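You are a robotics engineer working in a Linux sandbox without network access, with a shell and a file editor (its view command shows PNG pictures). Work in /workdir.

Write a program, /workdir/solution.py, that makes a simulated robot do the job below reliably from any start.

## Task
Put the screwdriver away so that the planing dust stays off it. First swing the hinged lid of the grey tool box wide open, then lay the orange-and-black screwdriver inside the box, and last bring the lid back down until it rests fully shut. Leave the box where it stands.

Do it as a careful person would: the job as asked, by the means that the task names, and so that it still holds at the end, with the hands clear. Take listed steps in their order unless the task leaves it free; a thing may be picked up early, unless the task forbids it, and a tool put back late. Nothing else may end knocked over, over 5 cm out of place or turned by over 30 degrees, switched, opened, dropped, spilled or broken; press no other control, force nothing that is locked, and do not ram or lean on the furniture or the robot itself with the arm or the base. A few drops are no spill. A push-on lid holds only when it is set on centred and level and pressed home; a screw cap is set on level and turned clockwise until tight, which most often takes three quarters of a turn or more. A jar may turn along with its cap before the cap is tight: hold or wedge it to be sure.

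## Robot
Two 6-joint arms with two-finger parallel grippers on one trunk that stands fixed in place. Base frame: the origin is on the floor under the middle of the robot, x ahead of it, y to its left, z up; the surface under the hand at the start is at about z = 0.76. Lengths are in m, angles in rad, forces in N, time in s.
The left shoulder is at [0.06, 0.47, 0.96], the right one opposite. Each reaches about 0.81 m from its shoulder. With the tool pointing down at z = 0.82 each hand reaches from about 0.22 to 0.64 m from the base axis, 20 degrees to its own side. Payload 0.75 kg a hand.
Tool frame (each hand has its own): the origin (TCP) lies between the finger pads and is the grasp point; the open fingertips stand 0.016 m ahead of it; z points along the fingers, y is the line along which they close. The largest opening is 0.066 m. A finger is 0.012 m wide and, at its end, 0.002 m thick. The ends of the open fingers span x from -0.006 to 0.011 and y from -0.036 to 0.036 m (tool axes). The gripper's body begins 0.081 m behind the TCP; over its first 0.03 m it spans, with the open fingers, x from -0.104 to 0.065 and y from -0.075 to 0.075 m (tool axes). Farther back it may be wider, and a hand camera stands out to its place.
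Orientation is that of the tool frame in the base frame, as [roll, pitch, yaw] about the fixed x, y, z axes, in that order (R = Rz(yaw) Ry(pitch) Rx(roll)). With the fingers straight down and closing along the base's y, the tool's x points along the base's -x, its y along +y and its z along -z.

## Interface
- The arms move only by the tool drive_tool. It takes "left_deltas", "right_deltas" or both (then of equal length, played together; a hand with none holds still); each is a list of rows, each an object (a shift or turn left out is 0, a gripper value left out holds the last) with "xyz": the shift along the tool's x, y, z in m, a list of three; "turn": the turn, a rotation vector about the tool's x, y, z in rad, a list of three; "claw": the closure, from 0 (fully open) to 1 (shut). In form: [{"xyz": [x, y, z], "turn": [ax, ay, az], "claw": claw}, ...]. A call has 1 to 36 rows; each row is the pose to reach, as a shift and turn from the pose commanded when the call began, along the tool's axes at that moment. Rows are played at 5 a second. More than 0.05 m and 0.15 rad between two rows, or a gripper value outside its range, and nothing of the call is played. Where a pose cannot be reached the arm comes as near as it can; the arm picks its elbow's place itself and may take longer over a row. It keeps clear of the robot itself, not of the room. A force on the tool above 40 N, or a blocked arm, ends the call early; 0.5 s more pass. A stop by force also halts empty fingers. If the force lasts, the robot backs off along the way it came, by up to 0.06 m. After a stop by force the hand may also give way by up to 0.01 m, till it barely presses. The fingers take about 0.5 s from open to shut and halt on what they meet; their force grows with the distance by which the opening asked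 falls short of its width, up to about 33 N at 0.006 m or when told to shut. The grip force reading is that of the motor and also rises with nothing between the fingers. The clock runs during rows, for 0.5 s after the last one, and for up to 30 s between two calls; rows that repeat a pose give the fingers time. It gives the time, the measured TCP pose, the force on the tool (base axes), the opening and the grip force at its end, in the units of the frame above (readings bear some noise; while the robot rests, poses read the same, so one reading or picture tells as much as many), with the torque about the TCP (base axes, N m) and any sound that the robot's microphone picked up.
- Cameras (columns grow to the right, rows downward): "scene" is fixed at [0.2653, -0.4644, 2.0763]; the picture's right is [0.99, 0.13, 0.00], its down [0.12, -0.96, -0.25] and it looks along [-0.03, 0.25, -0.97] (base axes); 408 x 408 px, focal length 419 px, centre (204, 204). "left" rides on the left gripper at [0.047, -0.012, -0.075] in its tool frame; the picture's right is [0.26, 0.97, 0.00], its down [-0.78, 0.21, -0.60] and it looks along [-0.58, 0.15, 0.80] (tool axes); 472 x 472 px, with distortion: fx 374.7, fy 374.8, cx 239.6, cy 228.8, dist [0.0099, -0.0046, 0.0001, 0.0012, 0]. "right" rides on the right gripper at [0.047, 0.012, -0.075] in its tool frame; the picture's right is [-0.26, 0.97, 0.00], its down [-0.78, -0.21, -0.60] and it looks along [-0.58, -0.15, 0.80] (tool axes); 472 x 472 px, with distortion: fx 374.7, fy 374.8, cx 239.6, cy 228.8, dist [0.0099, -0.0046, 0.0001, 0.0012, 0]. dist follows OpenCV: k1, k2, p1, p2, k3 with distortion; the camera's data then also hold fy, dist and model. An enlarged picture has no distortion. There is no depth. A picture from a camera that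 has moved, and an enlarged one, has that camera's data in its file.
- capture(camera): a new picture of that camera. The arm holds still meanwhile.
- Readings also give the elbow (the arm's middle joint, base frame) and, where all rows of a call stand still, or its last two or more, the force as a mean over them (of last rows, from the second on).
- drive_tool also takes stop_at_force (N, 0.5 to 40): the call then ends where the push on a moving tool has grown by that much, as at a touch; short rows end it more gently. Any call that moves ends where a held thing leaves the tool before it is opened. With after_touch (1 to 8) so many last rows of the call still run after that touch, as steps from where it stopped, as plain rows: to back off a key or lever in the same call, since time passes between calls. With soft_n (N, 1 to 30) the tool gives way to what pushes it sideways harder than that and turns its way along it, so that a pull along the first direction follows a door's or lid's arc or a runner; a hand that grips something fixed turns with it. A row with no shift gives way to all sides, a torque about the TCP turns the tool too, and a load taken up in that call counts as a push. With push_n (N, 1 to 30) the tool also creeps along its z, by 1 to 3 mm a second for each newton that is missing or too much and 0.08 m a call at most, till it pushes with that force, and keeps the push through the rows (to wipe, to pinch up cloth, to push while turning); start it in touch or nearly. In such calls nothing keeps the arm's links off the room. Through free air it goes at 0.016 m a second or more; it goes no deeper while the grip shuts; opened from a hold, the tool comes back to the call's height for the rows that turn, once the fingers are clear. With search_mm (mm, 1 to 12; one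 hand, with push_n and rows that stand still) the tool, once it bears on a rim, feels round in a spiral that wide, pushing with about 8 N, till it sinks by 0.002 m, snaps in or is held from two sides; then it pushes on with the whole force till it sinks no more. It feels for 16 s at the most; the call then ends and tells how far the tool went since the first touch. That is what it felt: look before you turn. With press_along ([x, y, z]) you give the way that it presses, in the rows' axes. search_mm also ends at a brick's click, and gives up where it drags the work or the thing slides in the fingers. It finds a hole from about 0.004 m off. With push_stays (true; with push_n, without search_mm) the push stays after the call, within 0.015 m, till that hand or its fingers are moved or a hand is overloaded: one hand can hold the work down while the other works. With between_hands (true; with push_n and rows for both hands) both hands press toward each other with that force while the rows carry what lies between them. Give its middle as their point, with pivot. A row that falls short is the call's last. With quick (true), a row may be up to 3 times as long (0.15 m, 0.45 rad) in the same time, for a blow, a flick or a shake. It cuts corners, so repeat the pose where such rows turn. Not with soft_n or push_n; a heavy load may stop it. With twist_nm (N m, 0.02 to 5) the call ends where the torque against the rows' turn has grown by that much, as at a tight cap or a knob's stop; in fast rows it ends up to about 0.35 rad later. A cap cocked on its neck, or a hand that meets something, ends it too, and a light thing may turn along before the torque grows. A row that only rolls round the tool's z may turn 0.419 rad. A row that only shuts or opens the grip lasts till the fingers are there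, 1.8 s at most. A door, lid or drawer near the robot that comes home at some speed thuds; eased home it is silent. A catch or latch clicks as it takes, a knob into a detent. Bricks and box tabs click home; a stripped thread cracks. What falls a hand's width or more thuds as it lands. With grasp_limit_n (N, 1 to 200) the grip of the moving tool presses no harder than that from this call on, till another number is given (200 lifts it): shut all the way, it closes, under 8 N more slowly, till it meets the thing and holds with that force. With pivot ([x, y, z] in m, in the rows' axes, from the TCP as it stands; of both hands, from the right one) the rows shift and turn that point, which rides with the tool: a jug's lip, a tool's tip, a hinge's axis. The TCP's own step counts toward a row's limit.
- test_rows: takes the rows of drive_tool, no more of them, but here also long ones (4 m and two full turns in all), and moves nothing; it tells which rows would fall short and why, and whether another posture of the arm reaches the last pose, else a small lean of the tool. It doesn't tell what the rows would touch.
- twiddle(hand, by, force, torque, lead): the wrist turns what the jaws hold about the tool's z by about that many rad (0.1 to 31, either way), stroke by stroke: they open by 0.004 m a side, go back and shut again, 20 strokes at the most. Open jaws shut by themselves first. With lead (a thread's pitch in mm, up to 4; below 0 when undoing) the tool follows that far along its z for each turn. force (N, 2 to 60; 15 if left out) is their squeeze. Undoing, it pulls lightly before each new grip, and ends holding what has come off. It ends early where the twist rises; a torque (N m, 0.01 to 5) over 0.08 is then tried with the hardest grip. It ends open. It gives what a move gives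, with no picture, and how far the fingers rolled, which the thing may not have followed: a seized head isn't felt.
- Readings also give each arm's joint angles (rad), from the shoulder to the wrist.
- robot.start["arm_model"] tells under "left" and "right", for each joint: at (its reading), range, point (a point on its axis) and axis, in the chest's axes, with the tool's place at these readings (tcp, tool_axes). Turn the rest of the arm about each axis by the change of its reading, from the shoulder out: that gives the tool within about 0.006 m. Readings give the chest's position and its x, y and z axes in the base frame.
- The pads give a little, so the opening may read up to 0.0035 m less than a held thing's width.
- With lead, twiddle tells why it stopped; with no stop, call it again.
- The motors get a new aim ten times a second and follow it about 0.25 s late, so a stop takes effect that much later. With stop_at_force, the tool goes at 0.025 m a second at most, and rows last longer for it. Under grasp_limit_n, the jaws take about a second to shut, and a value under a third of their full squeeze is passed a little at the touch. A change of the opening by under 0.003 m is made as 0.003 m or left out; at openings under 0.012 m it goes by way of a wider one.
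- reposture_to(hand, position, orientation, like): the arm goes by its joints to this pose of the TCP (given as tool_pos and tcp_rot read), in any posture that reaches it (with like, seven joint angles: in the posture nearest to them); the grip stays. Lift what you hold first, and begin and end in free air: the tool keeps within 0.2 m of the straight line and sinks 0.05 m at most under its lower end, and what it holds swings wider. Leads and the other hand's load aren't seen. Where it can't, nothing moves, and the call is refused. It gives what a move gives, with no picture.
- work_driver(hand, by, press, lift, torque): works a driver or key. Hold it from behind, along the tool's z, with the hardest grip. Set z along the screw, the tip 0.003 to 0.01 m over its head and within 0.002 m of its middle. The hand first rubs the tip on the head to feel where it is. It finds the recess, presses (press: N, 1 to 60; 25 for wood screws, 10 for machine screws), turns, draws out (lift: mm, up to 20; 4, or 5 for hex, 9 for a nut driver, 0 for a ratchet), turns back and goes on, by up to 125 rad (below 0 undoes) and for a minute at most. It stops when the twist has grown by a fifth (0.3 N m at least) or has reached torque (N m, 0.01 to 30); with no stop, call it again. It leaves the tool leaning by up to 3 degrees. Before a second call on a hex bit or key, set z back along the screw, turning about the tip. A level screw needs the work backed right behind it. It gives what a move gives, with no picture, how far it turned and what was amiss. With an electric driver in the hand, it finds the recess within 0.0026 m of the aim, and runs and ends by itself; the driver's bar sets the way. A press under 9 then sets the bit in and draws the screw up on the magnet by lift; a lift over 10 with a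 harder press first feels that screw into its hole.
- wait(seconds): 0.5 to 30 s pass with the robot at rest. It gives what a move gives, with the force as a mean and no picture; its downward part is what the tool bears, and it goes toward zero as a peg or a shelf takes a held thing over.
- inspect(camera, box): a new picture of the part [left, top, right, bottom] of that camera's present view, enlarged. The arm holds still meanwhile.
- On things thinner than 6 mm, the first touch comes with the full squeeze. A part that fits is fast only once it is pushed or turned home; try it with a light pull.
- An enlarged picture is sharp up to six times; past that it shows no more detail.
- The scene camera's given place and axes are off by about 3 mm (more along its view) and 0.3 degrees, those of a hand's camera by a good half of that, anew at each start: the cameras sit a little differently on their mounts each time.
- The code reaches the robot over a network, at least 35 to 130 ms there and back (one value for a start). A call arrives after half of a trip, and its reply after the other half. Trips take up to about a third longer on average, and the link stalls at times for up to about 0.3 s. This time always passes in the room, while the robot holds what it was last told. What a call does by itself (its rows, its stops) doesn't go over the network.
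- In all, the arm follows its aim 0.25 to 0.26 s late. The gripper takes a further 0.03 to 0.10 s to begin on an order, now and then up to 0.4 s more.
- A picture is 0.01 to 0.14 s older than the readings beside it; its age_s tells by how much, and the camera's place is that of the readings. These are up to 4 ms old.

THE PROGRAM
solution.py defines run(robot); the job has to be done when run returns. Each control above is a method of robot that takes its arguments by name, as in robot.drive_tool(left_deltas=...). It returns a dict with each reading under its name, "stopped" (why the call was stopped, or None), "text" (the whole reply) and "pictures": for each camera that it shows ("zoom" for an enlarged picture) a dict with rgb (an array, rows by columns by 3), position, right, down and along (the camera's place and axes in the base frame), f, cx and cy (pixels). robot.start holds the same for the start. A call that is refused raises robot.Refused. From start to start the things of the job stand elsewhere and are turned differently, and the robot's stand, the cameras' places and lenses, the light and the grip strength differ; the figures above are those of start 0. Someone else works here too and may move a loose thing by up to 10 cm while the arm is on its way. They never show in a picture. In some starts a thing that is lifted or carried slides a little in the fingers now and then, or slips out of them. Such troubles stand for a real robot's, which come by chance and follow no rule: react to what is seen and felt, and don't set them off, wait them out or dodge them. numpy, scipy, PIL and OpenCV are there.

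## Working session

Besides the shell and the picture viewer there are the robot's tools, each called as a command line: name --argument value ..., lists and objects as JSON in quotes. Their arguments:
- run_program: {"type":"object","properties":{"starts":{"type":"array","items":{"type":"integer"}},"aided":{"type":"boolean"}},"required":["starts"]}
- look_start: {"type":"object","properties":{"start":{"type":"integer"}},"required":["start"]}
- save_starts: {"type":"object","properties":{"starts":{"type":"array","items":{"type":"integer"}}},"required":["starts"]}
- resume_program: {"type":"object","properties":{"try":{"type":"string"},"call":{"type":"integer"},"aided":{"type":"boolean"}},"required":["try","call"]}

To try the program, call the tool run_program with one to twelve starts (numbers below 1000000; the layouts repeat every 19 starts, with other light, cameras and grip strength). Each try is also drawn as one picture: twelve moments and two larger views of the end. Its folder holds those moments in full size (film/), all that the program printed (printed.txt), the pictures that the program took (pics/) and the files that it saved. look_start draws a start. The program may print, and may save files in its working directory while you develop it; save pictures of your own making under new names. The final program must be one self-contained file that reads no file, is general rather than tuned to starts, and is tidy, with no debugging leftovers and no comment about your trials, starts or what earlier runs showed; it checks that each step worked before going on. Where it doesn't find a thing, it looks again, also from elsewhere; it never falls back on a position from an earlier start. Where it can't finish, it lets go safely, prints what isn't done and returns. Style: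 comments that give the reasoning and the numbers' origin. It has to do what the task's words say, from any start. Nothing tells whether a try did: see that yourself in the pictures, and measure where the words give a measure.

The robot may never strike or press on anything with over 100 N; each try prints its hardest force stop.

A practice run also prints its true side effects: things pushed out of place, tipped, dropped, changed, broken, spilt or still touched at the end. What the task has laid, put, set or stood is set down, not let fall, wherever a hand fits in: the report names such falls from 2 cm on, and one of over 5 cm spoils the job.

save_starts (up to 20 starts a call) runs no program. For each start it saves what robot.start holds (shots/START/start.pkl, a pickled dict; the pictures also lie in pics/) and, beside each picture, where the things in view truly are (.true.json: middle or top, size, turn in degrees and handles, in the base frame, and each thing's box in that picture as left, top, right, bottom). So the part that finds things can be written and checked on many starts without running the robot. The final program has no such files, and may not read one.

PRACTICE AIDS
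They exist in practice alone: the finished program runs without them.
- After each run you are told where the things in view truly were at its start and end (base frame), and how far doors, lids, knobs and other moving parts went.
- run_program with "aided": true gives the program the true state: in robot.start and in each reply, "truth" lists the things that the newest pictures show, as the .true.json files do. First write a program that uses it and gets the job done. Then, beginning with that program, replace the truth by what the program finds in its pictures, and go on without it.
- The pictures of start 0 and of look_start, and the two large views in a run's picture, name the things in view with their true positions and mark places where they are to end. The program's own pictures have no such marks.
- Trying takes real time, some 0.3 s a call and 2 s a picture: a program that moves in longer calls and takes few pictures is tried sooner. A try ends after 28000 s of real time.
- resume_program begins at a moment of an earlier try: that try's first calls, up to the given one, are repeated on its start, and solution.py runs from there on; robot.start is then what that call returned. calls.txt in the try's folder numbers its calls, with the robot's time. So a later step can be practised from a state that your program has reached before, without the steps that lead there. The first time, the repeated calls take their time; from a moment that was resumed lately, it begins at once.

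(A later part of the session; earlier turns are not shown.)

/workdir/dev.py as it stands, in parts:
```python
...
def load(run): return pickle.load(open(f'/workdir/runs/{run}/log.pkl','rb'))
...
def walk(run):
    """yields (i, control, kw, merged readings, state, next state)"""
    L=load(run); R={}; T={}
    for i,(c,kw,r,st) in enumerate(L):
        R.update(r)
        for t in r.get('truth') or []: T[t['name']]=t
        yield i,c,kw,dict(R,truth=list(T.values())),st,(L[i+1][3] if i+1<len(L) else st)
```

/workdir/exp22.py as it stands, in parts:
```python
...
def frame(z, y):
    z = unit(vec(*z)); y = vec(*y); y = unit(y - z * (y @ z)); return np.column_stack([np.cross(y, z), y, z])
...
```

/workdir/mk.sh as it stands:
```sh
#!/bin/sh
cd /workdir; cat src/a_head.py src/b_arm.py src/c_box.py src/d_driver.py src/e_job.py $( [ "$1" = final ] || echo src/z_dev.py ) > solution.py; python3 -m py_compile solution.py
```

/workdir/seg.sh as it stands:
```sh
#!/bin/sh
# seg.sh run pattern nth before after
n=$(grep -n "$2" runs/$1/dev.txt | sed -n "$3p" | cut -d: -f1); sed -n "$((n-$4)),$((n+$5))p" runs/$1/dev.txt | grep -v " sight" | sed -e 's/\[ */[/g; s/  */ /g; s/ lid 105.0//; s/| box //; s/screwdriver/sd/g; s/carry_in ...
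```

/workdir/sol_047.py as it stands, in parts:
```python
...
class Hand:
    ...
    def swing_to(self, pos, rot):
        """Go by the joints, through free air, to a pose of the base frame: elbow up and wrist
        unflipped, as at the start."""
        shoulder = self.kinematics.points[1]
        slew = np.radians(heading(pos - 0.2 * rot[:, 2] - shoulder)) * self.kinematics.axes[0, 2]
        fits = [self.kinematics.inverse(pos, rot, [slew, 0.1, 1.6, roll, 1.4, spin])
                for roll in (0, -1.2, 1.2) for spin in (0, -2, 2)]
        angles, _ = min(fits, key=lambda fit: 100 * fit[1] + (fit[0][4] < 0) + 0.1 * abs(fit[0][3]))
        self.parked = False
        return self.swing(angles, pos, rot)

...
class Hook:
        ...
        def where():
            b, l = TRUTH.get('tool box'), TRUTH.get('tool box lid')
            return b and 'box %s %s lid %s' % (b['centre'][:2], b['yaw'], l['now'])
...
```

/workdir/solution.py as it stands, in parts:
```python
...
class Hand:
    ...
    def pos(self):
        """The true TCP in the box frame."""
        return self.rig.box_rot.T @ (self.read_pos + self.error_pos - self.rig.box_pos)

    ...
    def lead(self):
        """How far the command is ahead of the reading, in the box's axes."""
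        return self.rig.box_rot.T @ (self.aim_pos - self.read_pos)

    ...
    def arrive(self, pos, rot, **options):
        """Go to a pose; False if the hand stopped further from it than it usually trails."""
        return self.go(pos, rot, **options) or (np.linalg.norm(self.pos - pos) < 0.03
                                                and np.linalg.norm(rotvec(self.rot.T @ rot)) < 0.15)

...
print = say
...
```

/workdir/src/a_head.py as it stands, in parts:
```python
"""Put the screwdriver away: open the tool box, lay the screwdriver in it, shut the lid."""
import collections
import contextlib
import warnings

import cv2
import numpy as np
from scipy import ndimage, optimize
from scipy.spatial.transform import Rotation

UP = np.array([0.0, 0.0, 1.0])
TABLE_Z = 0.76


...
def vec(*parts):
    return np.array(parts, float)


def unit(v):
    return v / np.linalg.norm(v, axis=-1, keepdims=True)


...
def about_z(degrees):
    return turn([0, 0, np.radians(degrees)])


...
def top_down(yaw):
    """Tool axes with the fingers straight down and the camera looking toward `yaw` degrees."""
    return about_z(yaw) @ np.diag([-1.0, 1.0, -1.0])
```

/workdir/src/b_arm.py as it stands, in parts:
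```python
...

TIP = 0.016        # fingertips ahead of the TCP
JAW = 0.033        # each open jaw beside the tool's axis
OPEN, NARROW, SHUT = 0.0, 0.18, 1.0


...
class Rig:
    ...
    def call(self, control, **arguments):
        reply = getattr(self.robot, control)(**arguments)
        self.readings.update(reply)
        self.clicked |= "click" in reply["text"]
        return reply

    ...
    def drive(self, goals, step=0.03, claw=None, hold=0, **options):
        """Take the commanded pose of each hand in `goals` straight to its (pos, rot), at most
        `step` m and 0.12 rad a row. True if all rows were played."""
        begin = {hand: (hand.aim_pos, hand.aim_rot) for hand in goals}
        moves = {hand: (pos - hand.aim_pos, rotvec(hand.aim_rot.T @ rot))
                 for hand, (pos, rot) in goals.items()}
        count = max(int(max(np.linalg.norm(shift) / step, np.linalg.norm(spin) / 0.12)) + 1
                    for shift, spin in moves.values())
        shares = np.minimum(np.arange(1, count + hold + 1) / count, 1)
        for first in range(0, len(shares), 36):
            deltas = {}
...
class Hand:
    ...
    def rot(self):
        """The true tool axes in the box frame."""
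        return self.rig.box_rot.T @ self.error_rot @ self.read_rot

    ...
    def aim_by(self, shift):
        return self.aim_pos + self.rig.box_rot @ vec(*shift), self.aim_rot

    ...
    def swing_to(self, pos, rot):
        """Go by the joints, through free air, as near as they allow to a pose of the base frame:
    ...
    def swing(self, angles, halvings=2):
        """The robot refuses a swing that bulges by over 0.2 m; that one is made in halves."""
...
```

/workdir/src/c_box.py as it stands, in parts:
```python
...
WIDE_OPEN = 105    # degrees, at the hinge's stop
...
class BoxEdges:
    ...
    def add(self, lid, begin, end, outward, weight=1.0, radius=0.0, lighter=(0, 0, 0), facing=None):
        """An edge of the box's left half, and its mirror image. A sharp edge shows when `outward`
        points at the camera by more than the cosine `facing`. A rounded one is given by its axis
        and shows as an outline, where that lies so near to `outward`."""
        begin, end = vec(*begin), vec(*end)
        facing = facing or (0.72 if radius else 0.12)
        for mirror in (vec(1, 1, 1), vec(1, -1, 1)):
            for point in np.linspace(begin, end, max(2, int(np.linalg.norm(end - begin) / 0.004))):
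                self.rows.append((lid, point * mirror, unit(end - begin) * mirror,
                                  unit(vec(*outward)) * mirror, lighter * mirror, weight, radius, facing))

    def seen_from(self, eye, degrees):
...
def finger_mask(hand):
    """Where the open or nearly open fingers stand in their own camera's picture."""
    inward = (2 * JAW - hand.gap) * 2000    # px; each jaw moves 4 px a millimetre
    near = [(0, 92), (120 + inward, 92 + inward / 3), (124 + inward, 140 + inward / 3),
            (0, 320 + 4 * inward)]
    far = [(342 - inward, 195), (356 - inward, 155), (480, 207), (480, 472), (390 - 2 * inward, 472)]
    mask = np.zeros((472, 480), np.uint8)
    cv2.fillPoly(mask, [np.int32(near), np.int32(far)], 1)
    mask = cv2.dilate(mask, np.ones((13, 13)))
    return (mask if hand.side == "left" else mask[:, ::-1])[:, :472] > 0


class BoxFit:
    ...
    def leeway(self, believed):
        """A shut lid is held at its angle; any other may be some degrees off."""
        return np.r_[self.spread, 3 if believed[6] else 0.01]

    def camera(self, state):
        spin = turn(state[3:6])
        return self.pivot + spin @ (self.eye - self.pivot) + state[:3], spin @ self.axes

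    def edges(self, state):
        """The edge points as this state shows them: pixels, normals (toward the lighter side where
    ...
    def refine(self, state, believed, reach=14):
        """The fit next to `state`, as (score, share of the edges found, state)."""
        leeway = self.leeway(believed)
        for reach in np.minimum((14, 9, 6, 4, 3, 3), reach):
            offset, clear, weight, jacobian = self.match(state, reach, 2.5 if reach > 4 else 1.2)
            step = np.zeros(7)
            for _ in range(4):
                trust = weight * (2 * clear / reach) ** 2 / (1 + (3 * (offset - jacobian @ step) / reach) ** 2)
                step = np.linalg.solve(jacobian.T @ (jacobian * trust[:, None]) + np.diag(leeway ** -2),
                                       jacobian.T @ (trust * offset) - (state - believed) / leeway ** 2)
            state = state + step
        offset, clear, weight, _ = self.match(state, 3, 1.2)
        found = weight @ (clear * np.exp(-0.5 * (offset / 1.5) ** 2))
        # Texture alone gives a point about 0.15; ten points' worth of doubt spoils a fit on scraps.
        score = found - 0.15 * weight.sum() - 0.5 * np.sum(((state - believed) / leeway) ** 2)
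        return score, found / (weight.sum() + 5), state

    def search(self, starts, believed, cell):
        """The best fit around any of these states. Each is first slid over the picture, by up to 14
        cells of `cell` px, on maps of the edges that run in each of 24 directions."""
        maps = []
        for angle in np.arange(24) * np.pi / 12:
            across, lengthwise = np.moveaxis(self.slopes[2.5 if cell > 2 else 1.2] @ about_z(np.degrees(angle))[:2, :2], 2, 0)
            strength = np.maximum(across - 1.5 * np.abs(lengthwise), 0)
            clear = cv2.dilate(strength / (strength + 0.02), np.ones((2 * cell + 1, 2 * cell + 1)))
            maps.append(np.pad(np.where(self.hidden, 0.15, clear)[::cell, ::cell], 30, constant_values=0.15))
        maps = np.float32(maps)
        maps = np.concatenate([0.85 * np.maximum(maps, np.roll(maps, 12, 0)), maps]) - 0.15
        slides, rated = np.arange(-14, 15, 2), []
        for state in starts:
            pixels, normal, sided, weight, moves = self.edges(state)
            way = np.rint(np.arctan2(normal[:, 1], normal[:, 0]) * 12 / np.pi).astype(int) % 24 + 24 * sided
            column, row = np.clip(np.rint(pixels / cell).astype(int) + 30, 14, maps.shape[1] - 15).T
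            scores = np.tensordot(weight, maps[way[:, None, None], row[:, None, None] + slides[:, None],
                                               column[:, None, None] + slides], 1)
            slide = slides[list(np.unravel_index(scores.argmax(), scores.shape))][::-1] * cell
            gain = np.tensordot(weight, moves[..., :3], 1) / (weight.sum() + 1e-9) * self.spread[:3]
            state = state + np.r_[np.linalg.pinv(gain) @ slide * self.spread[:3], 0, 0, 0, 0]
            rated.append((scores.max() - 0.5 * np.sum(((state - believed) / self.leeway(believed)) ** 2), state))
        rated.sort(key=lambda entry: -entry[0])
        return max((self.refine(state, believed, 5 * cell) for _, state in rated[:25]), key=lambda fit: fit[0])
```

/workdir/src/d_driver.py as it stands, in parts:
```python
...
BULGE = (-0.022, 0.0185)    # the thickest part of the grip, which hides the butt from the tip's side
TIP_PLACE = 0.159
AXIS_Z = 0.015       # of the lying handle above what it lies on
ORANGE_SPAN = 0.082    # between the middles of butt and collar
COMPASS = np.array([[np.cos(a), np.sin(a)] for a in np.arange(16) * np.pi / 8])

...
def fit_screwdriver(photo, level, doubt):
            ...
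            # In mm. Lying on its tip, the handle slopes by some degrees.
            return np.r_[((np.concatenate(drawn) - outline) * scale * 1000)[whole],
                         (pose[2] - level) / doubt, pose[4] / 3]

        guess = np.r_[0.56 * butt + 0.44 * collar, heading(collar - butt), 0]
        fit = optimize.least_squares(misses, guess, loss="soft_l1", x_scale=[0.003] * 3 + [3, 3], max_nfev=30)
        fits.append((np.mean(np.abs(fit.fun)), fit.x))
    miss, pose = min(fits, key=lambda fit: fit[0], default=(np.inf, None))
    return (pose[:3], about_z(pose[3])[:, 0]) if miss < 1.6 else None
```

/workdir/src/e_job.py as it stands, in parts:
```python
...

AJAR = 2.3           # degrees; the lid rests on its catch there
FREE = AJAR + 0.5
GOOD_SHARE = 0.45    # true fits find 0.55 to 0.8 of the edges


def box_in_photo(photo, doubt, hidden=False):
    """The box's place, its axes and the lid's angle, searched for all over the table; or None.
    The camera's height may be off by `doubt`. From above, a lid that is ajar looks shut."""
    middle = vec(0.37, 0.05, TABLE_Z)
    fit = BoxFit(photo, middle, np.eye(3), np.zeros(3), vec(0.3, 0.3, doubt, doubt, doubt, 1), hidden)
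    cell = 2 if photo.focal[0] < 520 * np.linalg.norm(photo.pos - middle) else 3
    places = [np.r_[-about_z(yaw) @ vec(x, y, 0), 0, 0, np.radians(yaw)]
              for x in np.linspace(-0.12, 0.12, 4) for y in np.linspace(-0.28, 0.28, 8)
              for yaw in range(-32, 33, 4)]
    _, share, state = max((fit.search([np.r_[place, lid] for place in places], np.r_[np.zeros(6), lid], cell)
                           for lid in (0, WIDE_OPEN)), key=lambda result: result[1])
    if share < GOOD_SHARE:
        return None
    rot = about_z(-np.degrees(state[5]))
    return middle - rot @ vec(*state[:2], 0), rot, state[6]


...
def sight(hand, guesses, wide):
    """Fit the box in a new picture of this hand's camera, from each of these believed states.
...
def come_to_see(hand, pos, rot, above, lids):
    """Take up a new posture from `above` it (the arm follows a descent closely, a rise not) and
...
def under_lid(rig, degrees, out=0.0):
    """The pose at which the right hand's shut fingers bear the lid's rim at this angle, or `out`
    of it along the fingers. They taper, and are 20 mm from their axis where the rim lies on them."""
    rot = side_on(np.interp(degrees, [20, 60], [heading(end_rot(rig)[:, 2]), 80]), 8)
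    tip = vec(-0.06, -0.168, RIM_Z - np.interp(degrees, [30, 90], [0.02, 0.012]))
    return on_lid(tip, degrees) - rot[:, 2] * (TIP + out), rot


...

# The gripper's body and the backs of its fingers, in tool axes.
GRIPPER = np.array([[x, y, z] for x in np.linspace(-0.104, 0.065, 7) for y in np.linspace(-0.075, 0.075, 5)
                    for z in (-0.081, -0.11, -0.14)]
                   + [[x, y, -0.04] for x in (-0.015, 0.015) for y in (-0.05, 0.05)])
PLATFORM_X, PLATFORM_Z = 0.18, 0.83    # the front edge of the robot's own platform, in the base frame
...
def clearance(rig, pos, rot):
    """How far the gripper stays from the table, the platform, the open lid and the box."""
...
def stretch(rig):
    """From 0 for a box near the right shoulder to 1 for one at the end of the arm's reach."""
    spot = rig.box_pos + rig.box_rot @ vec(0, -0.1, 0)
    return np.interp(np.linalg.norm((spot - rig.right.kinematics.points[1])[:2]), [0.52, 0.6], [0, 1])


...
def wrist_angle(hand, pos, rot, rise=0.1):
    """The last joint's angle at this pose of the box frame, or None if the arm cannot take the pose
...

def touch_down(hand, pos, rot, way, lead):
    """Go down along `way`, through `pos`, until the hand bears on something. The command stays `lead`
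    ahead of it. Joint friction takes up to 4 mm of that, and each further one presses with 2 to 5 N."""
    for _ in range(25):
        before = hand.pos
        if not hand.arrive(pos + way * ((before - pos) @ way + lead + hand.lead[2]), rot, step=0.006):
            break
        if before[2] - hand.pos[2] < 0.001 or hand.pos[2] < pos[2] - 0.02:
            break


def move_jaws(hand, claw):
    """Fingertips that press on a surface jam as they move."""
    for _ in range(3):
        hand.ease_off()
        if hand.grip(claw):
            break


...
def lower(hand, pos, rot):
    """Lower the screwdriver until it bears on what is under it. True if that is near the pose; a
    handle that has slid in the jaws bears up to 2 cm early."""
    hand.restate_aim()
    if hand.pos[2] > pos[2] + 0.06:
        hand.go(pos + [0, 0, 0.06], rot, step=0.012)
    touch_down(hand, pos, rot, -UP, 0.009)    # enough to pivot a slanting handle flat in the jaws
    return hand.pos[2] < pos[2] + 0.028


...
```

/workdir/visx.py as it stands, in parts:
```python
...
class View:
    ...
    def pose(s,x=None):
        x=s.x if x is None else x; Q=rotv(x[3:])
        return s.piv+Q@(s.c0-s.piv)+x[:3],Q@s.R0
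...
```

```bash
cd /workdir; python3 - <<'E'
p='src/e_job.py'; s=open(p).read()
a=s.index('def touch_down'); b=s.index('def move_jaws')
s=s[:a]+'''def touch_down(hand, pos, rot, way, lead):
    """Go down along `way`, through `pos`, until the hand bears on something. The command stays
    `lead` ahead of the hand, of which joint friction takes up to 4 mm. A force stop keeps the touch
    gentle; it is set only near the end, as friction turning about would trip it at the outset."""
    for _ in range(25):
        before = hand.pos
        goal = pos + way * ((before - pos) @ way + lead + hand.lead[2])
        pace = dict(step=0.002, stop_at_force=18) if before[2] < pos[2] + 0.018 else dict(step=0.006)
        if not hand.arrive(goal, rot, **pace):
            break
        if before[2] - hand.pos[2] < 0.001 or hand.pos[2] < pos[2] - 0.02:
            break


'''+s[b:]
open(p,'w').write(s)
E
./mk.sh final; awk 'length>105{print FILENAME":"FNR": "length": "$0}' src/[a-e]_*.py; python3 -m pyflakes solution.py 2>&1 | head; python3 -m pycodestyle --max-line-length=105 solution.py 2>&1 | head -3
```

```text
src/b_arm.py:17: 106:         self.low, self.high = low + np.radians([4, 4, 20, 4, 4, 5]), high - np.radians([4, 4, 4, 4, 4, 5])
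src/b_arm.py:222: 108:             return self.swing((self.angles + angles) / 2, halvings - 1) and self.swing(angles, halvings - 1)
src/b_arm.py:237: 108:         return self.swing_to(self.kinematics.points[1] + about_z(yaw) @ vec(0.24, 0, 0.2), top_down(facing))
src/c_box.py:63: 106:             self.add(False, (side * 0.103, 0.002, 0.123), (side * 0.103, 0.18, 0.123), UP, 0.7, facing=-1)
src/c_box.py:81: 106:                                   unit(vec(*outward)) * mirror, lighter * mirror, weight, radius, facing))
src/c_box.py:96: 106:         shows = np.sum(np.where(self.radius[:, None] > 0, normal, unit(sight)) * outward, 1) > self.facing
src/c_box.py:231: 111:                 trust = weight * (2 * clear / reach) ** 2 / (1 + (3 * (offset - jacobian @ step) / reach) ** 2)
src/c_box.py:246: 126:             across, lengthwise = np.moveaxis(self.slopes[2.5 if cell > 2 else 1.2] @ about_z(np.degrees(angle))[:2, :2], 2, 0)
src/c_box.py:249: 109:             maps.append(np.pad(np.where(self.hidden, 0.15, clear)[::cell, ::cell], 30, constant_values=0.15))
src/c_box.py:255: 108:             way = np.rint(np.arctan2(normal[:, 1], normal[:, 0]) * 12 / np.pi).astype(int) % 24 + 24 * sided
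src/c_box.py:262: 113:             rated.append((scores.max() - 0.5 * np.sum(((state - believed) / self.leeway(believed)) ** 2), state))
src/c_box.py:264: 111:         return max((self.refine(state, believed, 5 * cell) for _, state in rated[:25]), key=lambda fit: fit[0])
src/d_driver.py:73: 107:                 back = (points[:, :1] - BULGE[0]) / (sight[:, :1] + 1e-9)    # the share of it to the bulge
src/d_driver.py:74: 111:                 hidden = (back[:, 0] > 0) & (np.linalg.norm((points - back * sight)[:, 1:], axis=1) < BULGE[1])
src/d_driver.py:82: 110:         fit = optimize.least_squares(misses, guess, loss="soft_l1", x_scale=[0.003] * 3 + [3, 3], max_nfev=30)
src/e_job.py:17: 109:     _, share, state = max((fit.search([np.r_[place, lid] for place in places], np.r_[np.zeros(6), lid], cell)
src/e_job.py:237: 110:             guesses += [np.r_[shift + [0, slid, 0], spin, lid] for slid in (0.007, 0, -0.007, -0.014, -0.021)]
src/e_job.py:290: 107:         whole = rig.drive({right: right.aim_by([0, 0.001, -0.003]), left: left.aim_by(follow)}, step=0.003)
src/e_job.py:331: 106:     route = [under_lid(rig, angle) for angle in np.linspace(degrees, 14, int((degrees - 14) / 8) + 2)[1:]]
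src/e_job.py:333: 107:               for out, z in ((0.005, 0.14), (0.015, 0.133), (0.025, 0.129), (0.035, 0.128), (0.06, 0.128))]
src/e_job.py:404: 110:         come_to_see(hand, pos + 0.07 * outward + [0.04, 0, 0.12], rot, 0.1 * outward + 0.06 * UP, [WIDE_OPEN])
src/e_job.py:465: 107: GRIPPER = np.array([[x, y, z] for x in np.linspace(-0.104, 0.065, 7) for y in np.linspace(-0.075, 0.075, 5)
src/e_job.py:505: 106:     room = 0.065 / np.cos(np.radians(lean)) + 0.1 * np.tan(np.radians(lean)) + 0.04 - 0.018 * stretch(rig)
src/e_job.py:574: 109:         return np.linalg.norm([2000 * lack, hold.lean - best_lean, hold.roll]) + min(2 * abs(hold.twist), 45)
src/e_job.py:577: 115:     tilts = [(lean, roll) for lean in range(-27, 37, 3) for roll in range(-33, 34, 3) if np.hypot(lean, roll) < 40]
src/e_job.py:603: 120:         if wrist_angle(rig.right, view, rot, 0) is not None and (lean == hold.lean or clearance(rig, view, rot) > 0.02):
src/e_job.py:777: 106:             print("The screwdriver was not laid down: it slipped from the fingers and fell into the box.")
python3.13: No module named pyflakes
python3.13: No module named pycodestyle
```

```bash
cd /workdir; mkdir -p old_src; cp src/*.py old_src/; python3 - <<'E'
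def edit(p,pairs):
    s=open(p).read()
    for a,b in pairs:
        assert s.count(a)==1,(p,a,s.count(a)); s=s.replace(a,b)
    open(p,'w').write(s)
edit('src/a_head.py',[
('''"""Put the screwdriver away: open the tool box, lay the screwdriver in it, shut the lid."""
''','''"""Put the screwdriver away: open the tool box, lay the screwdriver in it, shut the lid.

The arms are soft and their readings are off by millimetres and degrees, while the lid's tab is only
6 mm deep. So the box, whose edges are known, serves as the measure: before each fine move a hand's
camera tells where that hand truly is, and poses are given in the box's own frame. The screwdriver
is found by the two orange ends of its handle. Lengths are in m; angles in degrees unless they are
joint angles or rotation vectors.
"""
'''),
('TABLE_Z = 0.76\n','TABLE_Z = 0.76    # from the task\n'),
])
edit('src/b_arm.py',[
('''TIP = 0.016        # fingertips ahead of the TCP
JAW = 0.033        # each open jaw beside the tool's axis
OPEN, NARROW, SHUT = 0.0, 0.18, 1.0
''','''# From the robot's description.
TIP = 0.016    # fingertips ahead of the TCP
JAW = 0.033    # each open jaw beside the tool's axis
OPEN, NARROW, SHUT = 0.0, 0.18, 1.0    # closures for 66, 54 and 0 mm
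'''),
('''        self.low, self.high = low + np.radians([4, 4, 20, 4, 4, 5]), high - np.radians([4, 4, 4, 4, 4, 5])
''','''        self.low = low + np.radians([4, 4, 20, 4, 4, 5])
        self.high = high - np.radians([4, 4, 4, 4, 4, 5])
'''),
('''        `step` m and 0.12 rad a row. True if all rows were played."""''',
 '''        `step` m and 0.12 rad a row and 36 rows a call. True if all rows were played."""'''),
('''            return self.swing((self.angles + angles) / 2, halvings - 1) and self.swing(angles, halvings - 1)
''','''            halfway = (self.angles + angles) / 2
            return self.swing(halfway, halvings - 1) and self.swing(angles, halvings - 1)
'''),
('''        return self.swing_to(self.kinematics.points[1] + about_z(yaw) @ vec(0.24, 0, 0.2), top_down(facing))
''','''        shoulder = self.kinematics.points[1]
        return self.swing_to(shoulder + about_z(yaw) @ vec(0.24, 0, 0.2), top_down(facing))
'''),
])
edit('src/c_box.py',[
('''            self.add(False, (side * 0.103, 0.002, 0.123), (side * 0.103, 0.18, 0.123), UP, 0.7, facing=-1)
''','''            self.add(False, (side * 0.103, 0.002, 0.123), (side * 0.103, 0.18, 0.123), UP, 0.7,
                     facing=-1)
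'''),
('''                self.rows.append((lid, point * mirror, unit(end - begin) * mirror,
                                  unit(vec(*outward)) * mirror, lighter * mirror, weight, radius, facing))
''','''                vectors = np.array([point, unit(end - begin), unit(vec(*outward)), lighter]) * mirror
                self.rows.append((lid, *vectors, weight, radius, facing))
'''),
('''        shows = np.sum(np.where(self.radius[:, None] > 0, normal, unit(sight)) * outward, 1) > self.facing
''','''        toward = np.where(self.radius[:, None] > 0, normal, unit(sight))
        shows = np.sum(toward * outward, 1) > self.facing
'''),
('''    """Where the open or nearly open fingers stand in their own camera's picture."""''',
 '''    """Where the open or nearly open fingers stand in their own camera's picture. The outlines are
    traced from the left camera; the right one is its mirror image."""'''),
('''                trust = weight * (2 * clear / reach) ** 2 / (1 + (3 * (offset - jacobian @ step) / reach) ** 2)
''','''                stray = 3 * (offset - jacobian @ step) / reach
                trust = weight * (2 * clear / reach) ** 2 / (1 + stray ** 2)
'''),
('''        score = found - 0.15 * weight.sum() - 0.5 * np.sum(((state - believed) / leeway) ** 2)
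''','''        score = found - 0.15 * weight.sum() - self.penalty(state, believed)
'''),
('''    def camera(self, state):
''','''    def penalty(self, state, believed):
        return 0.5 * np.sum(((state - believed) / self.leeway(believed)) ** 2)

    def camera(self, state):
'''),
])
s=open('src/c_box.py').read(); a=s.index('    def search(self')
s=s[:a]+'''    def edge_maps(self, cell):
        """How clear the edges are in cells of `cell` px, less what texture gives. There is a map for
        each of 24 normals, first for edges of either sense and then for those lighter that way."""
        slopes, maps = self.slopes[2.5 if cell > 2 else 1.2], []
        for angle in range(0, 360, 15):
            across, lengthwise = np.moveaxis(slopes @ about_z(angle)[:2, :2], 2, 0)
            strength = np.maximum(across - 1.5 * np.abs(lengthwise), 0)
            clear = cv2.dilate(strength / (strength + 0.02), np.ones((2 * cell + 1, 2 * cell + 1)))
            clear = np.where(self.hidden, 0.15, clear)[::cell, ::cell]
            maps.append(np.pad(clear, 30, constant_values=0.15))
        maps = np.float32(maps)
        return np.concatenate([0.85 * np.maximum(maps, np.roll(maps, 12, 0)), maps]) - 0.15

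    def search(self, guesses, believed, cell):
        """The best fit around any of these states. Each is first slid over the edge maps, by up to
        14 cells each way; the 25 that score best there are refined."""
        maps, slides, rated = self.edge_maps(cell), np.arange(-14, 15, 2), []
        for state in guesses:
            pixels, normal, sided, weight, moves = self.edges(state)
            way = np.rint(np.arctan2(normal[:, 1], normal[:, 0]) * 12 / np.pi).astype(int) % 24
            column, row = np.clip(np.rint(pixels / cell).astype(int) + 30, 14, maps.shape[1] - 15).T
            clear = maps[(way + 24 * sided)[:, None, None], row[:, None, None] + slides[:, None],
                         column[:, None, None] + slides]
            scores = np.tensordot(weight, clear, 1)
            slide = slides[list(np.unravel_index(scores.argmax(), scores.shape))][::-1] * cell
            # The least shift of the camera that slides the picture so far.
            gain = np.tensordot(weight, moves[..., :3], 1) / (weight.sum() + 1e-9) * self.spread[:3]
            state = state + np.r_[np.linalg.pinv(gain) @ slide * self.spread[:3], 0, 0, 0, 0]
            rated.append((scores.max() - self.penalty(state, believed), state))
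        rated.sort(key=lambda entry: -entry[0])
        fits = [self.refine(state, believed, 5 * cell) for _, state in rated[:25]]
        return max(fits, key=lambda fit: fit[0])


'''
open('src/c_box.py','w').write(s)
edit('src/d_driver.py',[
('''                back = (points[:, :1] - BULGE[0]) / (sight[:, :1] + 1e-9)    # the share of it to the bulge
                hidden = (back[:, 0] > 0) & (np.linalg.norm((points - back * sight)[:, 1:], axis=1) < BULGE[1])
''','''                # Followed back from a point, does the line of sight pass through the bulge?
                back = (points[:, :1] - BULGE[0]) / (sight[:, :1] + 1e-9)
                passing = np.linalg.norm((points - back * sight)[:, 1:], axis=1)
                hidden = (back[:, 0] > 0) & (passing < BULGE[1])
'''),
('''        fit = optimize.least_squares(misses, guess, loss="soft_l1", x_scale=[0.003] * 3 + [3, 3], max_nfev=30)
''','''        fit = optimize.least_squares(misses, guess, loss="soft_l1", x_scale=[0.003] * 3 + [3, 3],
                                     max_nfev=30)
'''),
('''    return (pose[:3], about_z(pose[3])[:, 0]) if miss < 1.6 else None
''','''    # The outline of the real handle is met to about 1 mm.
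    return (pose[:3], about_z(pose[3])[:, 0]) if miss < 1.6 else None
'''),
('''TIP_PLACE = 0.159
AXIS_Z = 0.015       # of the lying handle above what it lies on
ORANGE_SPAN = 0.082    # between the middles of butt and collar
''','''TIP_PLACE = 0.159
AXIS_Z = 0.015              # of the lying handle above what it lies on
ORANGE_SPAN = 0.082         # between the middles of butt and collar
'''),
])
edit('src/e_job.py',[
('''AJAR = 2.3           # degrees; the lid rests on its catch there
FREE = AJAR + 0.5
GOOD_SHARE = 0.45    # true fits find 0.55 to 0.8 of the edges
''','''AJAR = 2.3           # the lid rests on its catch at this angle
FREE = AJAR + 0.5    # and is surely clear of it at this one
GOOD_SHARE = 0.45    # a true fit finds 0.55 to 0.8 of the edges; the rest are hidden or too faint
'''),
('''    middle = vec(0.37, 0.05, TABLE_Z)
''','''    middle = vec(0.37, 0.05, TABLE_Z)    # of the part of the table that both hands reach
'''),
('''    _, share, state = max((fit.search([np.r_[place, lid] for place in places], np.r_[np.zeros(6), lid], cell)
                           for lid in (0, WIDE_OPEN)), key=lambda result: result[1])
''','''    fits = [fit.search([np.r_[place, lid] for place in places], np.r_[np.zeros(6), lid], cell)
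            for lid in (0, WIDE_OPEN)]
    _, share, state = max(fits, key=lambda result: result[1])
'''),
('''            guesses += [np.r_[shift + [0, slid, 0], spin, lid] for slid in (0.007, 0, -0.007, -0.014, -0.021)]
''','''            guesses += [np.r_[shift + [0, slid, 0], spin, lid] for slid in 0.007 * np.arange(1, -4, -1)]
'''),
('''        whole = rig.drive({right: right.aim_by([0, 0.001, -0.003]), left: left.aim_by(follow)}, step=0.003)
''','''        goals = {right: right.aim_by([0, 0.001, -0.003]), left: left.aim_by(follow)}
        whole = rig.drive(goals, step=0.003)
'''),
('''    route = [under_lid(rig, angle) for angle in np.linspace(degrees, 14, int((degrees - 14) / 8) + 2)[1:]]
    route += [(vec(-0.06, -0.168, z) - rot[:, 2] * (TIP + out), rot)
              for out, z in ((0.005, 0.14), (0.015, 0.133), (0.025, 0.129), (0.035, 0.128), (0.06, 0.128))]
''','''    angles = np.linspace(degrees, 14, int((degrees - 14) / 8) + 2)[1:]
    # Under 14 degrees the fingers fill the gap; they sink as they are drawn out and get thinner.
    taper = (0.005, 0.14), (0.015, 0.133), (0.025, 0.129), (0.035, 0.128), (0.06, 0.128)
    route = [under_lid(rig, angle) for angle in angles]
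    route += [(vec(-0.06, -0.168, z) - rot[:, 2] * (TIP + out), rot) for out, z in taper]
'''),
('''        come_to_see(hand, pos + 0.07 * outward + [0.04, 0, 0.12], rot, 0.1 * outward + 0.06 * UP, [WIDE_OPEN])
''','''        view = pos + 0.07 * outward + [0.04, 0, 0.12]
        come_to_see(hand, view, rot, 0.1 * outward + 0.06 * UP, [WIDE_OPEN])
'''),
('''# The gripper's body and the backs of its fingers, in tool axes.
GRIPPER = np.array([[x, y, z] for x in np.linspace(-0.104, 0.065, 7) for y in np.linspace(-0.075, 0.075, 5)
                    for z in (-0.081, -0.11, -0.14)]
''','''# The gripper's body, as the robot's description gives it, and the backs of its fingers, in tool axes.
GRIPPER = np.array([[x, y, z] for x in np.linspace(-0.104, 0.065, 7)
                    for y in np.linspace(-0.075, 0.075, 5) for z in (-0.081, -0.11, -0.14)]
'''),
('''    room = 0.065 / np.cos(np.radians(lean)) + 0.1 * np.tan(np.radians(lean)) + 0.04 - 0.018 * stretch(rig)
''','''    body = 0.065 / np.cos(np.radians(lean)) + 0.1 * np.tan(np.radians(lean))    # at the rim's height
    room = body + 0.04 - 0.018 * stretch(rig)
'''),
('''        return np.linalg.norm([2000 * lack, hold.lean - best_lean, hold.roll]) + min(2 * abs(hold.twist), 45)
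''','''        tilt = np.hypot(hold.lean - best_lean, hold.roll)
        return np.hypot(2000 * lack, tilt) + min(2 * abs(hold.twist), 45)
'''),
('''    tilts = [(lean, roll) for lean in range(-27, 37, 3) for roll in range(-33, 34, 3) if np.hypot(lean, roll) < 40]
''','''    tilts = [(lean, roll) for lean in range(-27, 37, 3) for roll in range(-33, 34, 3)
             if np.hypot(lean, roll) < 40]
'''),
('''        if wrist_angle(rig.right, view, rot, 0) is not None and (lean == hold.lean or clearance(rig, view, rot) > 0.02):
''','''        clear = lean == hold.lean or clearance(rig, view, rot) > 0.02
        if clear and wrist_angle(rig.right, view, rot, 0) is not None:
'''),
('''            print("The screwdriver was not laid down: it slipped from the fingers and fell into the box.")
''','''            print("The screwdriver lies in the box, but was not seen to be set down; it may have fallen.")
'''.replace('The screwdriver lies in the box, but was not seen to be set down; it may have fallen.','The screwdriver was not set down; it seems to have fallen into the box.')),
('''    touch_down(hand, pos, rot, -UP, 0.009)    # enough to pivot a slanting handle flat in the jaws
''','''    touch_down(hand, pos, rot, -UP, 0.009)    # enough to turn a slanting handle flat in the jaws
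'''),
])
E
./mk.sh final; awk 'length>105{print FILENAME":"FNR": "length": "$0}' src/[a-e]_*.py
cat > t37.py <<'E'
import pickle, numpy as np, types
def ns(d):
    g={}; exec(''.join(open(f'/workdir/{d}/{n}.py').read() for n in ('a_head','b_arm','c_box','d_driver','e_job')),g); return g
A,B=ns('old_src'),ns('src')
print(np.abs(A['BOX_EDGES'].points-B['BOX_EDGES'].points).max(),np.abs(A['BOX_EDGES'].lighter-B['BOX_EDGES'].lighter).max(),np.abs(A['BOX_EDGES'].outward-B['BOX_EDGES'].outward).max())
L=pickle.load(open('runs/067_start120/log.pkl','rb'))
n=0
for c,kw,r,st in L[1:]:
    if c=='capture' and kw['camera']=='scene' and n<2:
        n+=1; print([g['box_in_photo'](g['Photo'](r['pictures']['scene']),0.002)[::2] for g in (A,B)])
    if c=='inspect': print([g['fit_screwdriver'](g['Photo'](r['pictures']['zoom']),0.775,0.002) for g in (A,B)])
E
python3 t37.py
python3 - <<'E'
import ast,builtins
t=ast.parse(open('/workdir/solution.py').read())
defs=set(); uses={}
for n in ast.walk(t):
    if isinstance(n,(ast.FunctionDef,ast.ClassDef)): defs.add(n.name)
    if isinstance(n,ast.Name) and isinstance(n.ctx,ast.Load): uses[n.id]=1
    if isinstance(n,ast.Attribute) and isinstance(n.ctx,ast.Load): uses[n.attr]=1
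st=set(n.id for n in ast.walk(t) if isinstance(n,ast.Name) and isinstance(n.ctx,ast.Store))|set(n.attr for n in ast.walk(t) if isinstance(n,ast.Attribute) and isinstance(n.ctx,ast.Store))
args=set(a.arg for n in ast.walk(t) if isinstance(n,ast.arguments) for a in n.args+n.kwonlyargs+[x for x in (n.vararg,n.kwarg) if x])
print('unused',[d for d in defs|st if d not in uses and not d.startswith('_')])
names=set(n.id for n in ast.walk(t) if isinstance(n,ast.Name) and isinstance(n.ctx,ast.Load))
print('undefined',[n for n in names if n not in defs|st|args and not hasattr(builtins,n)])
E
```

```text
0.0 0.0 0.0
[(array([ 0.40558745, -0.03165259,  0.76      ]), np.float64(-1.0038994138158763e-05)), (array([ 0.40558745, -0.03165259,  0.76      ]), np.float64(-1.0038994138158763e-05))]
[(array([ 0.4216085 , -0.03625326,  0.76      ]), np.float64(104.58466223391041)), (array([ 0.4216085 , -0.03625326,  0.76      ]), np.float64(104.58466223391041))]
[(array([ 0.30724785, -0.35853324,  0.77488177]), array([ 0.47151582, -0.8818576 , -0.        ])), (array([ 0.30724785, -0.35853324,  0.77488177]), array([ 0.47151582, -0.8818576 , -0.        ]))]
unused ['run']
undefined ['np', 'contextlib', 'collections', 'Rotation', 'cv2', 'ndimage', 'warnings', 'optimize']
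```

```bash
cd /workdir; ./mk.sh
```

```text
(no output)
```

run_program --starts '[115,120,122,123,131,124]' --aided true

```text
start 115: the program ran to its end; ended at 339 s after 240 calls; force stops 0; side effects: none; picture: runs/068_start115/film.png
truly, at the start (base frame, m): tool box lid middle [0.332, 0.064, 0.927], turned to -0.0 degrees (shut 0.0, open 105.0); cross screwdriver middle [0.373, -0.444, 0.775], turned -98.0 degrees; tool box middle [0.333, 0.064, 0.821], turned -81.0 degrees
truly, at the end (base frame, m): tool box lid middle [0.33, 0.062, 0.927], turned to -0.0 degrees (shut 0.0, open 105.0); cross screwdriver middle [0.323, 0.029, 0.779], turned 110.0 degrees; tool box middle [0.331, 0.062, 0.822], turned -79.0 degrees
truly, parts that move: tool box lid turns from 0 (shut) to 105 (open) degrees: -0 at the start, -0 to 105 on the way, -0 at the end
The screwdriver lies in the tool box and the lid is shut.

start 120: the program ran to its end; ended at 345 s after 254 calls; force stops 0; side effects: none; picture: runs/068_start120/film.png
truly, at the start (base frame, m): tool box lid middle [0.402, -0.038, 0.927], turned to -0.0 degrees (shut 0.0, open 105.0); cross screwdriver middle [0.331, -0.413, 0.775], turned -62.0 degrees; tool box middle [0.403, -0.038, 0.821], turned -91.0 degrees
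truly, at the end (base frame, m): tool box lid middle [0.401, -0.036, 0.927], turned to -0.0 degrees (shut 0.0, open 105.0); cross screwdriver middle [0.4, -0.075, 0.779], turned 88.0 degrees; tool box middle [0.402, -0.036, 0.822], turned -92.0 degrees
truly, parts that move: tool box lid turns from 0 (shut) to 105 (open) degrees: -0 at the start, -0 to 105 on the way, -0 at the end
The screwdriver lies in the tool box and the lid is shut.

start 122: the program ran to its end; ended at 340 s after 248 calls; force stops 0; side effects: none; picture: runs/068_start122/film.png
truly, at the start (base frame, m): tool box lid middle [0.364, -0.022, 0.927], turned to -0.0 degrees (shut 0.0, open 105.0); cross screwdriver middle [0.313, -0.323, 0.775], turned -18.0 degrees; tool box middle [0.365, -0.022, 0.821], turned -87.0 degrees
truly, at the end (base frame, m): tool box lid middle [0.361, -0.021, 0.927], turned to -0.0 degrees (shut 0.0, open 105.0); cross screwdriver middle [0.374, -0.053, 0.779], turned 86.0 degrees; tool box middle [0.362, -0.021, 0.822], turned -87.0 degrees
truly, parts that move: tool box lid turns from 0 (shut) to 105 (open) degrees: -0 at the start, -0 to 105 on the way, -0 at the end
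The screwdriver lies in the tool box and the lid is shut.

start 123: the program ran to its end; ended at 342 s after 247 calls; force stops 0; side effects: none; picture: runs/068_start123/film.png
truly, at the start (base frame, m): tool box lid middle [0.391, 0.014, 0.927], turned to -0.0 degrees (shut 0.0, open 105.0); cross screwdriver middle [0.313, -0.398, 0.775], turned -99.0 degrees; tool box middle [0.392, 0.014, 0.821], turned -100.0 degrees
truly, at the end (base frame, m): tool box lid middle [0.386, 0.019, 0.927], turned to -0.0 degrees (shut 0.0, open 105.0); cross screwdriver middle [0.378, -0.022, 0.779], turned 80.0 degrees; tool box middle [0.387, 0.019, 0.822], turned -99.0 degrees
truly, parts that move: tool box lid turns from 0 (shut) to 105 (open) degrees: -0 at the start, -0 to 105 on the way, -0 at the end
The screwdriver lies in the tool box and the lid is shut.

start 131: the program ran to its end; ended at 418 s after 284 calls; force stops 0; side effects: none; picture: runs/068_start131/film.png
truly, at the start (base frame, m): tool box lid middle [0.424, -0.012, 0.927], turned to -0.0 degrees (shut 0.0, open 105.0); cross screwdriver middle [0.477, -0.363, 0.768], turned -157.0 degrees; tool box middle [0.425, -0.012, 0.821], turned -92.0 degrees
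truly, at the end (base frame, m): tool box lid middle [0.425, -0.009, 0.927], turned to -0.0 degrees (shut 0.0, open 105.0); cross screwdriver middle [0.421, -0.051, 0.772], turned 86.0 degrees; tool box middle [0.426, -0.01, 0.821], turned -91.0 degrees
truly, parts that move: tool box lid turns from 0 (shut) to 105 (open) degrees: -0 at the start, -0 to 105 on the way, -0 at the end; planer depth knob turns from 0 (shut) to 300 (open) degrees: 75 at the start, 75 to 75 on the way, 75 at the end; planer front shoe slides from 0 (shut) to 2 (open) mm: 0.5 at the start, 0.5 to 0.5 on the way, 0.5 at the end
Trying to open the lid: the left camera lost the tab.
The screwdriver lies in the tool box and the lid is shut.

start 124: the program ran to its end; ended at 324 s after 212 calls; force stops 0; side effects: none; picture: runs/068_start124/film.png
truly, at the start (base frame, m): tool box lid middle [0.393, 0.015, 0.927], turned to -0.0 degrees (shut 0.0, open 105.0); cross screwdriver middle [0.417, -0.255, 0.775], turned 173.0 degrees; tool box middle [0.394, 0.015, 0.821], turned -87.0 degrees
truly, at the end (base frame, m): tool box lid middle [0.392, 0.022, 0.927], turned to -0.0 degrees (shut 0.0, open 105.0); cross screwdriver middle [0.4, -0.01, 0.779], turned 91.0 degrees; tool box middle [0.393, 0.022, 0.822], turned -87.0 degrees
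truly, parts that move: tool box lid turns from 0 (shut) to 105 (open) degrees: -0 at the start, -0 to 105 on the way, -0 at the end; planer depth knob turns from 0 (shut) to 300 (open) degrees: 75 at the start, 75 to 75 on the way, 75 at the end
The screwdriver lies in the tool box and the lid is shut.
```

```bash
cd /workdir; for s in 120 123 131; do echo == $s; ./seg.sh 068_start$s "move_jaws" 1 7 1 150; ./seg.sh 068_start$s "move_jaws" 2 7 1 150; done; grep -h '!!' runs/068_*/dev.txt | sed 's/ !! [0-9]*//' | cut -c1-150 | sort | uniq -c | sort -rn | head -20
```

```text
== 120
157 touch_down r [-92 -324 27] p90 lag [1 1 -1] F [0 0 7] g54.0 [0.4, -0.037] -92 t0 sd [-91 -334 15] y-62 t0
158 touch_down r [-92 -324 20] p90 lag [2 2 1] F [-2 -2 7] g54.0 [0.4, -0.037] -92 t0 sd [-91 -334 15] y-62 t0
159 touch_down r [-92 -324 17] p90 lag [2 3 -4] F [1 0 6] g53.3 [0.4, -0.037] -92 t0 sd [-91 -334 15] y-62 t0
 !! 159 stopped in row 4 (right hand): the force on the tool changed by as much as was asked; the commanded pose now lies on the row's line, as far al
160 touch_down r [-92 -325 17] p90 lag [0 1 -7] F [-3 -2 5] g53.6 [0.4, -0.037] -92 t0 sd [-91 -334 15] y-62 t0
 !! 160 stopped in row 4 (right hand): the force on the tool changed by as much as was asked; the commanded pose now lies on the row's line, as far al
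161 ease_off r [-92 -325 17] p90 lag [1 0 3] F [6 1 -7] g54.4 [0.4, -0.037] -92 t0
162 move_jaws r [-94 -325 18] p89 lag [2 0 3] F [-1 0 0] g31.1 [0.4, -0.037] -92 t0 sd [-91 -334 15] y-63 t0
163 cib r [-89 -321 75] p85 lag [7 2 8] F [0 -1 -11] g31.1 [0.4, -0.037] -92 t0 sd [-93 -333 69] y-63 t2
175 touch_down r [-1 -96 44] p89 lag [2 0 -1] F [-2 -2 4] g31.1 [0.4, -0.037] -92 t0 sd [-6 -100 38] y87 t8
176 touch_down r [2 -95 37] p90 lag [0 0 -2] F [0 0 5] g31.1 [0.4, -0.037] -92 t0 sd [-3 -99 31] y88 t7
177 touch_down r [0 -95 30] p90 lag [0 0 -2] F [2 1 4] g31.1 [0.4, -0.037] -92 t0 sd [-4 -99 24] y88 t7
178 touch_down r [0 -95 26] p90 lag [0 0 -5] F [-3 -3 8] g31.1 [0.4, -0.037] -92 t0 sd [-5 -99 20] y87 t7
179 touch_down r [0 -96 24] p90 lag [-1 1 -8] F [-6 -7 13] g31.1 [0.4, -0.037] -92 t0 sd [-5 -100 19] y88 t7
180 touch_down r [0 -96 24] p90 lag [-1 1 -9] F [-8 -9 14] g31.1 [0.4, -0.037] -92 t0 sd [-4 -100 19] y88 t7
181 ease_off r [-1 -96 24] p90 lag [0 2 3] F [-6 -8 2] g31.1 [0.4, -0.037] -92 t0
182 move_jaws r [-2 -95 24] p90 lag [1 1 3] F [-2 -4 1] g54.0 [0.4, -0.037] -92 t0
183 let_go r [-4 -97 115] p87 lag [5 2 21] F [0 1 -10] g54.0 [0.4, -0.037] -92 t0 sd [-8 -100 19] y87 t0
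== 123
147 touch_down r [-10 -369 35] p90 lag [-1 0 -2] F [3 0 7] g54.0 [0.385, 0.018] -100 t0 sd [-11 -363 15] y-99 t0
148 touch_down r [-11 -369 29] p90 lag [-1 0 -2] F [5 2 7] g54.0 [0.385, 0.018] -100 t0 sd [-11 -363 15] y-99 t0
149 touch_down r [-11 -369 23] p90 lag [0 0 -1] F [4 2 7] g54.0 [0.385, 0.018] -100 t0 sd [-11 -363 15] y-99 t0
150 touch_down r [-12 -370 17] p90 lag [1 1 -1] F [0 -1 11] g54.0 [0.385, 0.018] -100 t0 sd [-11 -363 15] y-99 t0
151 touch_down r [-12 -370 17] p90 lag [2 2 -7] F [-1 -1 1] g54.1 [0.385, 0.018] -100 t0 sd [-11 -363 15] y-99 t0
 !! 151 stopped in row 4 (right hand): the force on the tool changed by as much as was asked; the commanded pose now lies on the row's line, as far al
152 ease_off r [-12 -370 17] p90 lag [1 0 3] F [0 1 -5] g54.0 [0.385, 0.018] -100 t0
153 move_jaws r [-12 -371 17] p90 lag [0 1 3] F [0 1 1] g30.8 [0.385, 0.018] -100 t0 sd [-12 -363 15] y-99 t0
154 cib r [-7 -374 76] p89 lag [5 3 8] F [-1 -1 -12] g30.8 [0.385, 0.018] -100 t0 sd [-16 -368 70] y-99 t1
169 touch_down r [0 -95 46] p90 lag [-3 0 -4] F [4 4 5] g30.8 [0.385, 0.018] -100 t0 sd [-13 -95 40] y80 t1
170 touch_down r [0 -95 41] p90 lag [-3 0 -5] F [3 4 5] g30.8 [0.385, 0.018] -100 t0 sd [-13 -95 35] y80 t1
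171 touch_down r [-2 -96 35] p89 lag [-1 1 -3] F [-6 -4 4] g30.8 [0.385, 0.018] -100 t0 sd [-15 -96 29] y81 t1
172 touch_down r [2 -94 30] p89 lag [-3 0 -4] F [4 4 6] g30.8 [0.385, 0.018] -100 t0 sd [-11 -92 24] y80 t1
173 touch_down r [1 -95 25] p90 lag [-4 1 -4] F [4 4 8] g30.8 [0.385, 0.018] -100 t0 sd [-12 -95 19] y80 t1
174 touch_down r [1 -95 25] p90 lag [-5 1 -9] F [-6 -10 10] g30.8 [0.385, 0.018] -100 t0 sd [-12 -95 19] y80 t1
175 ease_off r [-1 -97 25] p89 lag [-3 2 3] F [6 5 1] g30.8 [0.385, 0.018] -100 t0
176 move_jaws r [-1 -97 25] p89 lag [-3 2 3] F [-1 0 0] g53.8 [0.385, 0.018] -100 t0
177 let_go r [-4 -100 114] p88 lag [2 7 22] F [-1 -3 -9] g53.8 [0.385, 0.018] -100 t0 sd [-14 -96 19] y80 t0
== 131
188 touch_down r [108 -326 56] p87 lag [2 1 3] F [-9 -2 2] g54.0 [0.424, -0.011] -92 t0 sd [107 -322 15] y-157 t157
189 touch_down r [106 -326 44] p86 lag [5 2 5] F [-18 -5 4] g54.0 [0.424, -0.011] -92 t0 sd [107 -322 15] y-157 t157
190 touch_down r [112 -324 33] p87 lag [1 1 3] F [-4 -2 5] g54.0 [0.424, -0.011] -92 t0 sd [107 -322 15] y-157 t157
191 touch_down r [109 -324 25] p87 lag [1 1 1] F [6 0 5] g54.0 [0.424, -0.011] -92 t0 sd [107 -322 15] y-157 t157
192 touch_down r [109 -324 24] p87 lag [-1 1 -6] F [-9 -3 14] g54.0 [0.424, -0.011] -92 t0 sd [107 -322 15] y-157 t157
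193 touch_down r [109 -324 24] p87 lag [-2 1 -7] F [-15 -5 14] g54.0 [0.424, -0.011] -92 t0 sd [107 -322 15] y-157 t157
194 ease_off r [108 -324 25] p87 lag [0 1 2] F [-7 -2 5] g54.0 [0.424, -0.011] -92 t0
195 move_jaws r [106 -324 24] p87 lag [2 1 3] F [-1 0 6] g33.1 [0.424, -0.011] -92 t0 sd [106 -323 15] y-158 t157
196 cib r [110 -332 65] p84 lag [10 1 28] F [-3 -1 -10] g33.1 [0.424, -0.011] -92 t0 sd [101 -326 50] y-158 t159
206 touch_down r [0 -95 61] p89 lag [1 0 2] F [4 4 5] g33.1 [0.424, -0.011] -92 t0 sd [-9 -93 47] y88 t154
207 touch_down r [-1 -97 48] p90 lag [2 2 4] F [-2 -1 4] g33.1 [0.424, -0.011] -92 t0 sd [-11 -95 34] y88 t153
208 touch_down r [-1 -97 35] p89 lag [3 3 4] F [-7 -7 4] g33.1 [0.424, -0.011] -92 t0 sd [-11 -95 21] y88 t153
209 touch_down r [1 -95 34] p90 lag [2 3 -8] F [4 4 0] g33.1 [0.424, -0.011] -92 t0 sd [-9 -93 19] y88 t154
 !! 209 stopped in row 5 (right hand): the force on the tool changed by as much as was asked; the commanded pose now lies on the row's line, as far al
210 touch_down r [2 -94 34] p89 lag [-2 -1 -9] F [-6 -6 10] g33.1 [0.424, -0.011] -92 t0 sd [-8 -92 19] y88 t154
211 ease_off r [1 -95 34] p90 lag [-1 0 3] F [3 2 -2] g33.1 [0.424, -0.011] -92 t0
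212 move_jaws r [1 -95 34] p90 lag [-1 0 3] F [2 1 0] g54.0 [0.424, -0.011] -92 t0
213 let_go r [-3 -97 119] p88 lag [2 3 17] F [-2 -3 -9] g54.0 [0.424, -0.011] -92 t0 sd [-16 -93 19] y85 t173
      5    stopped in row 4 (right hand): the force on the tool changed by as much as was asked; the commanded pose now lies on the row's line, as far along a
      1    stopped in row 5 (right hand): the force on the tool changed by as much as was asked; the commanded pose now lies on the row's line, as far along a
```

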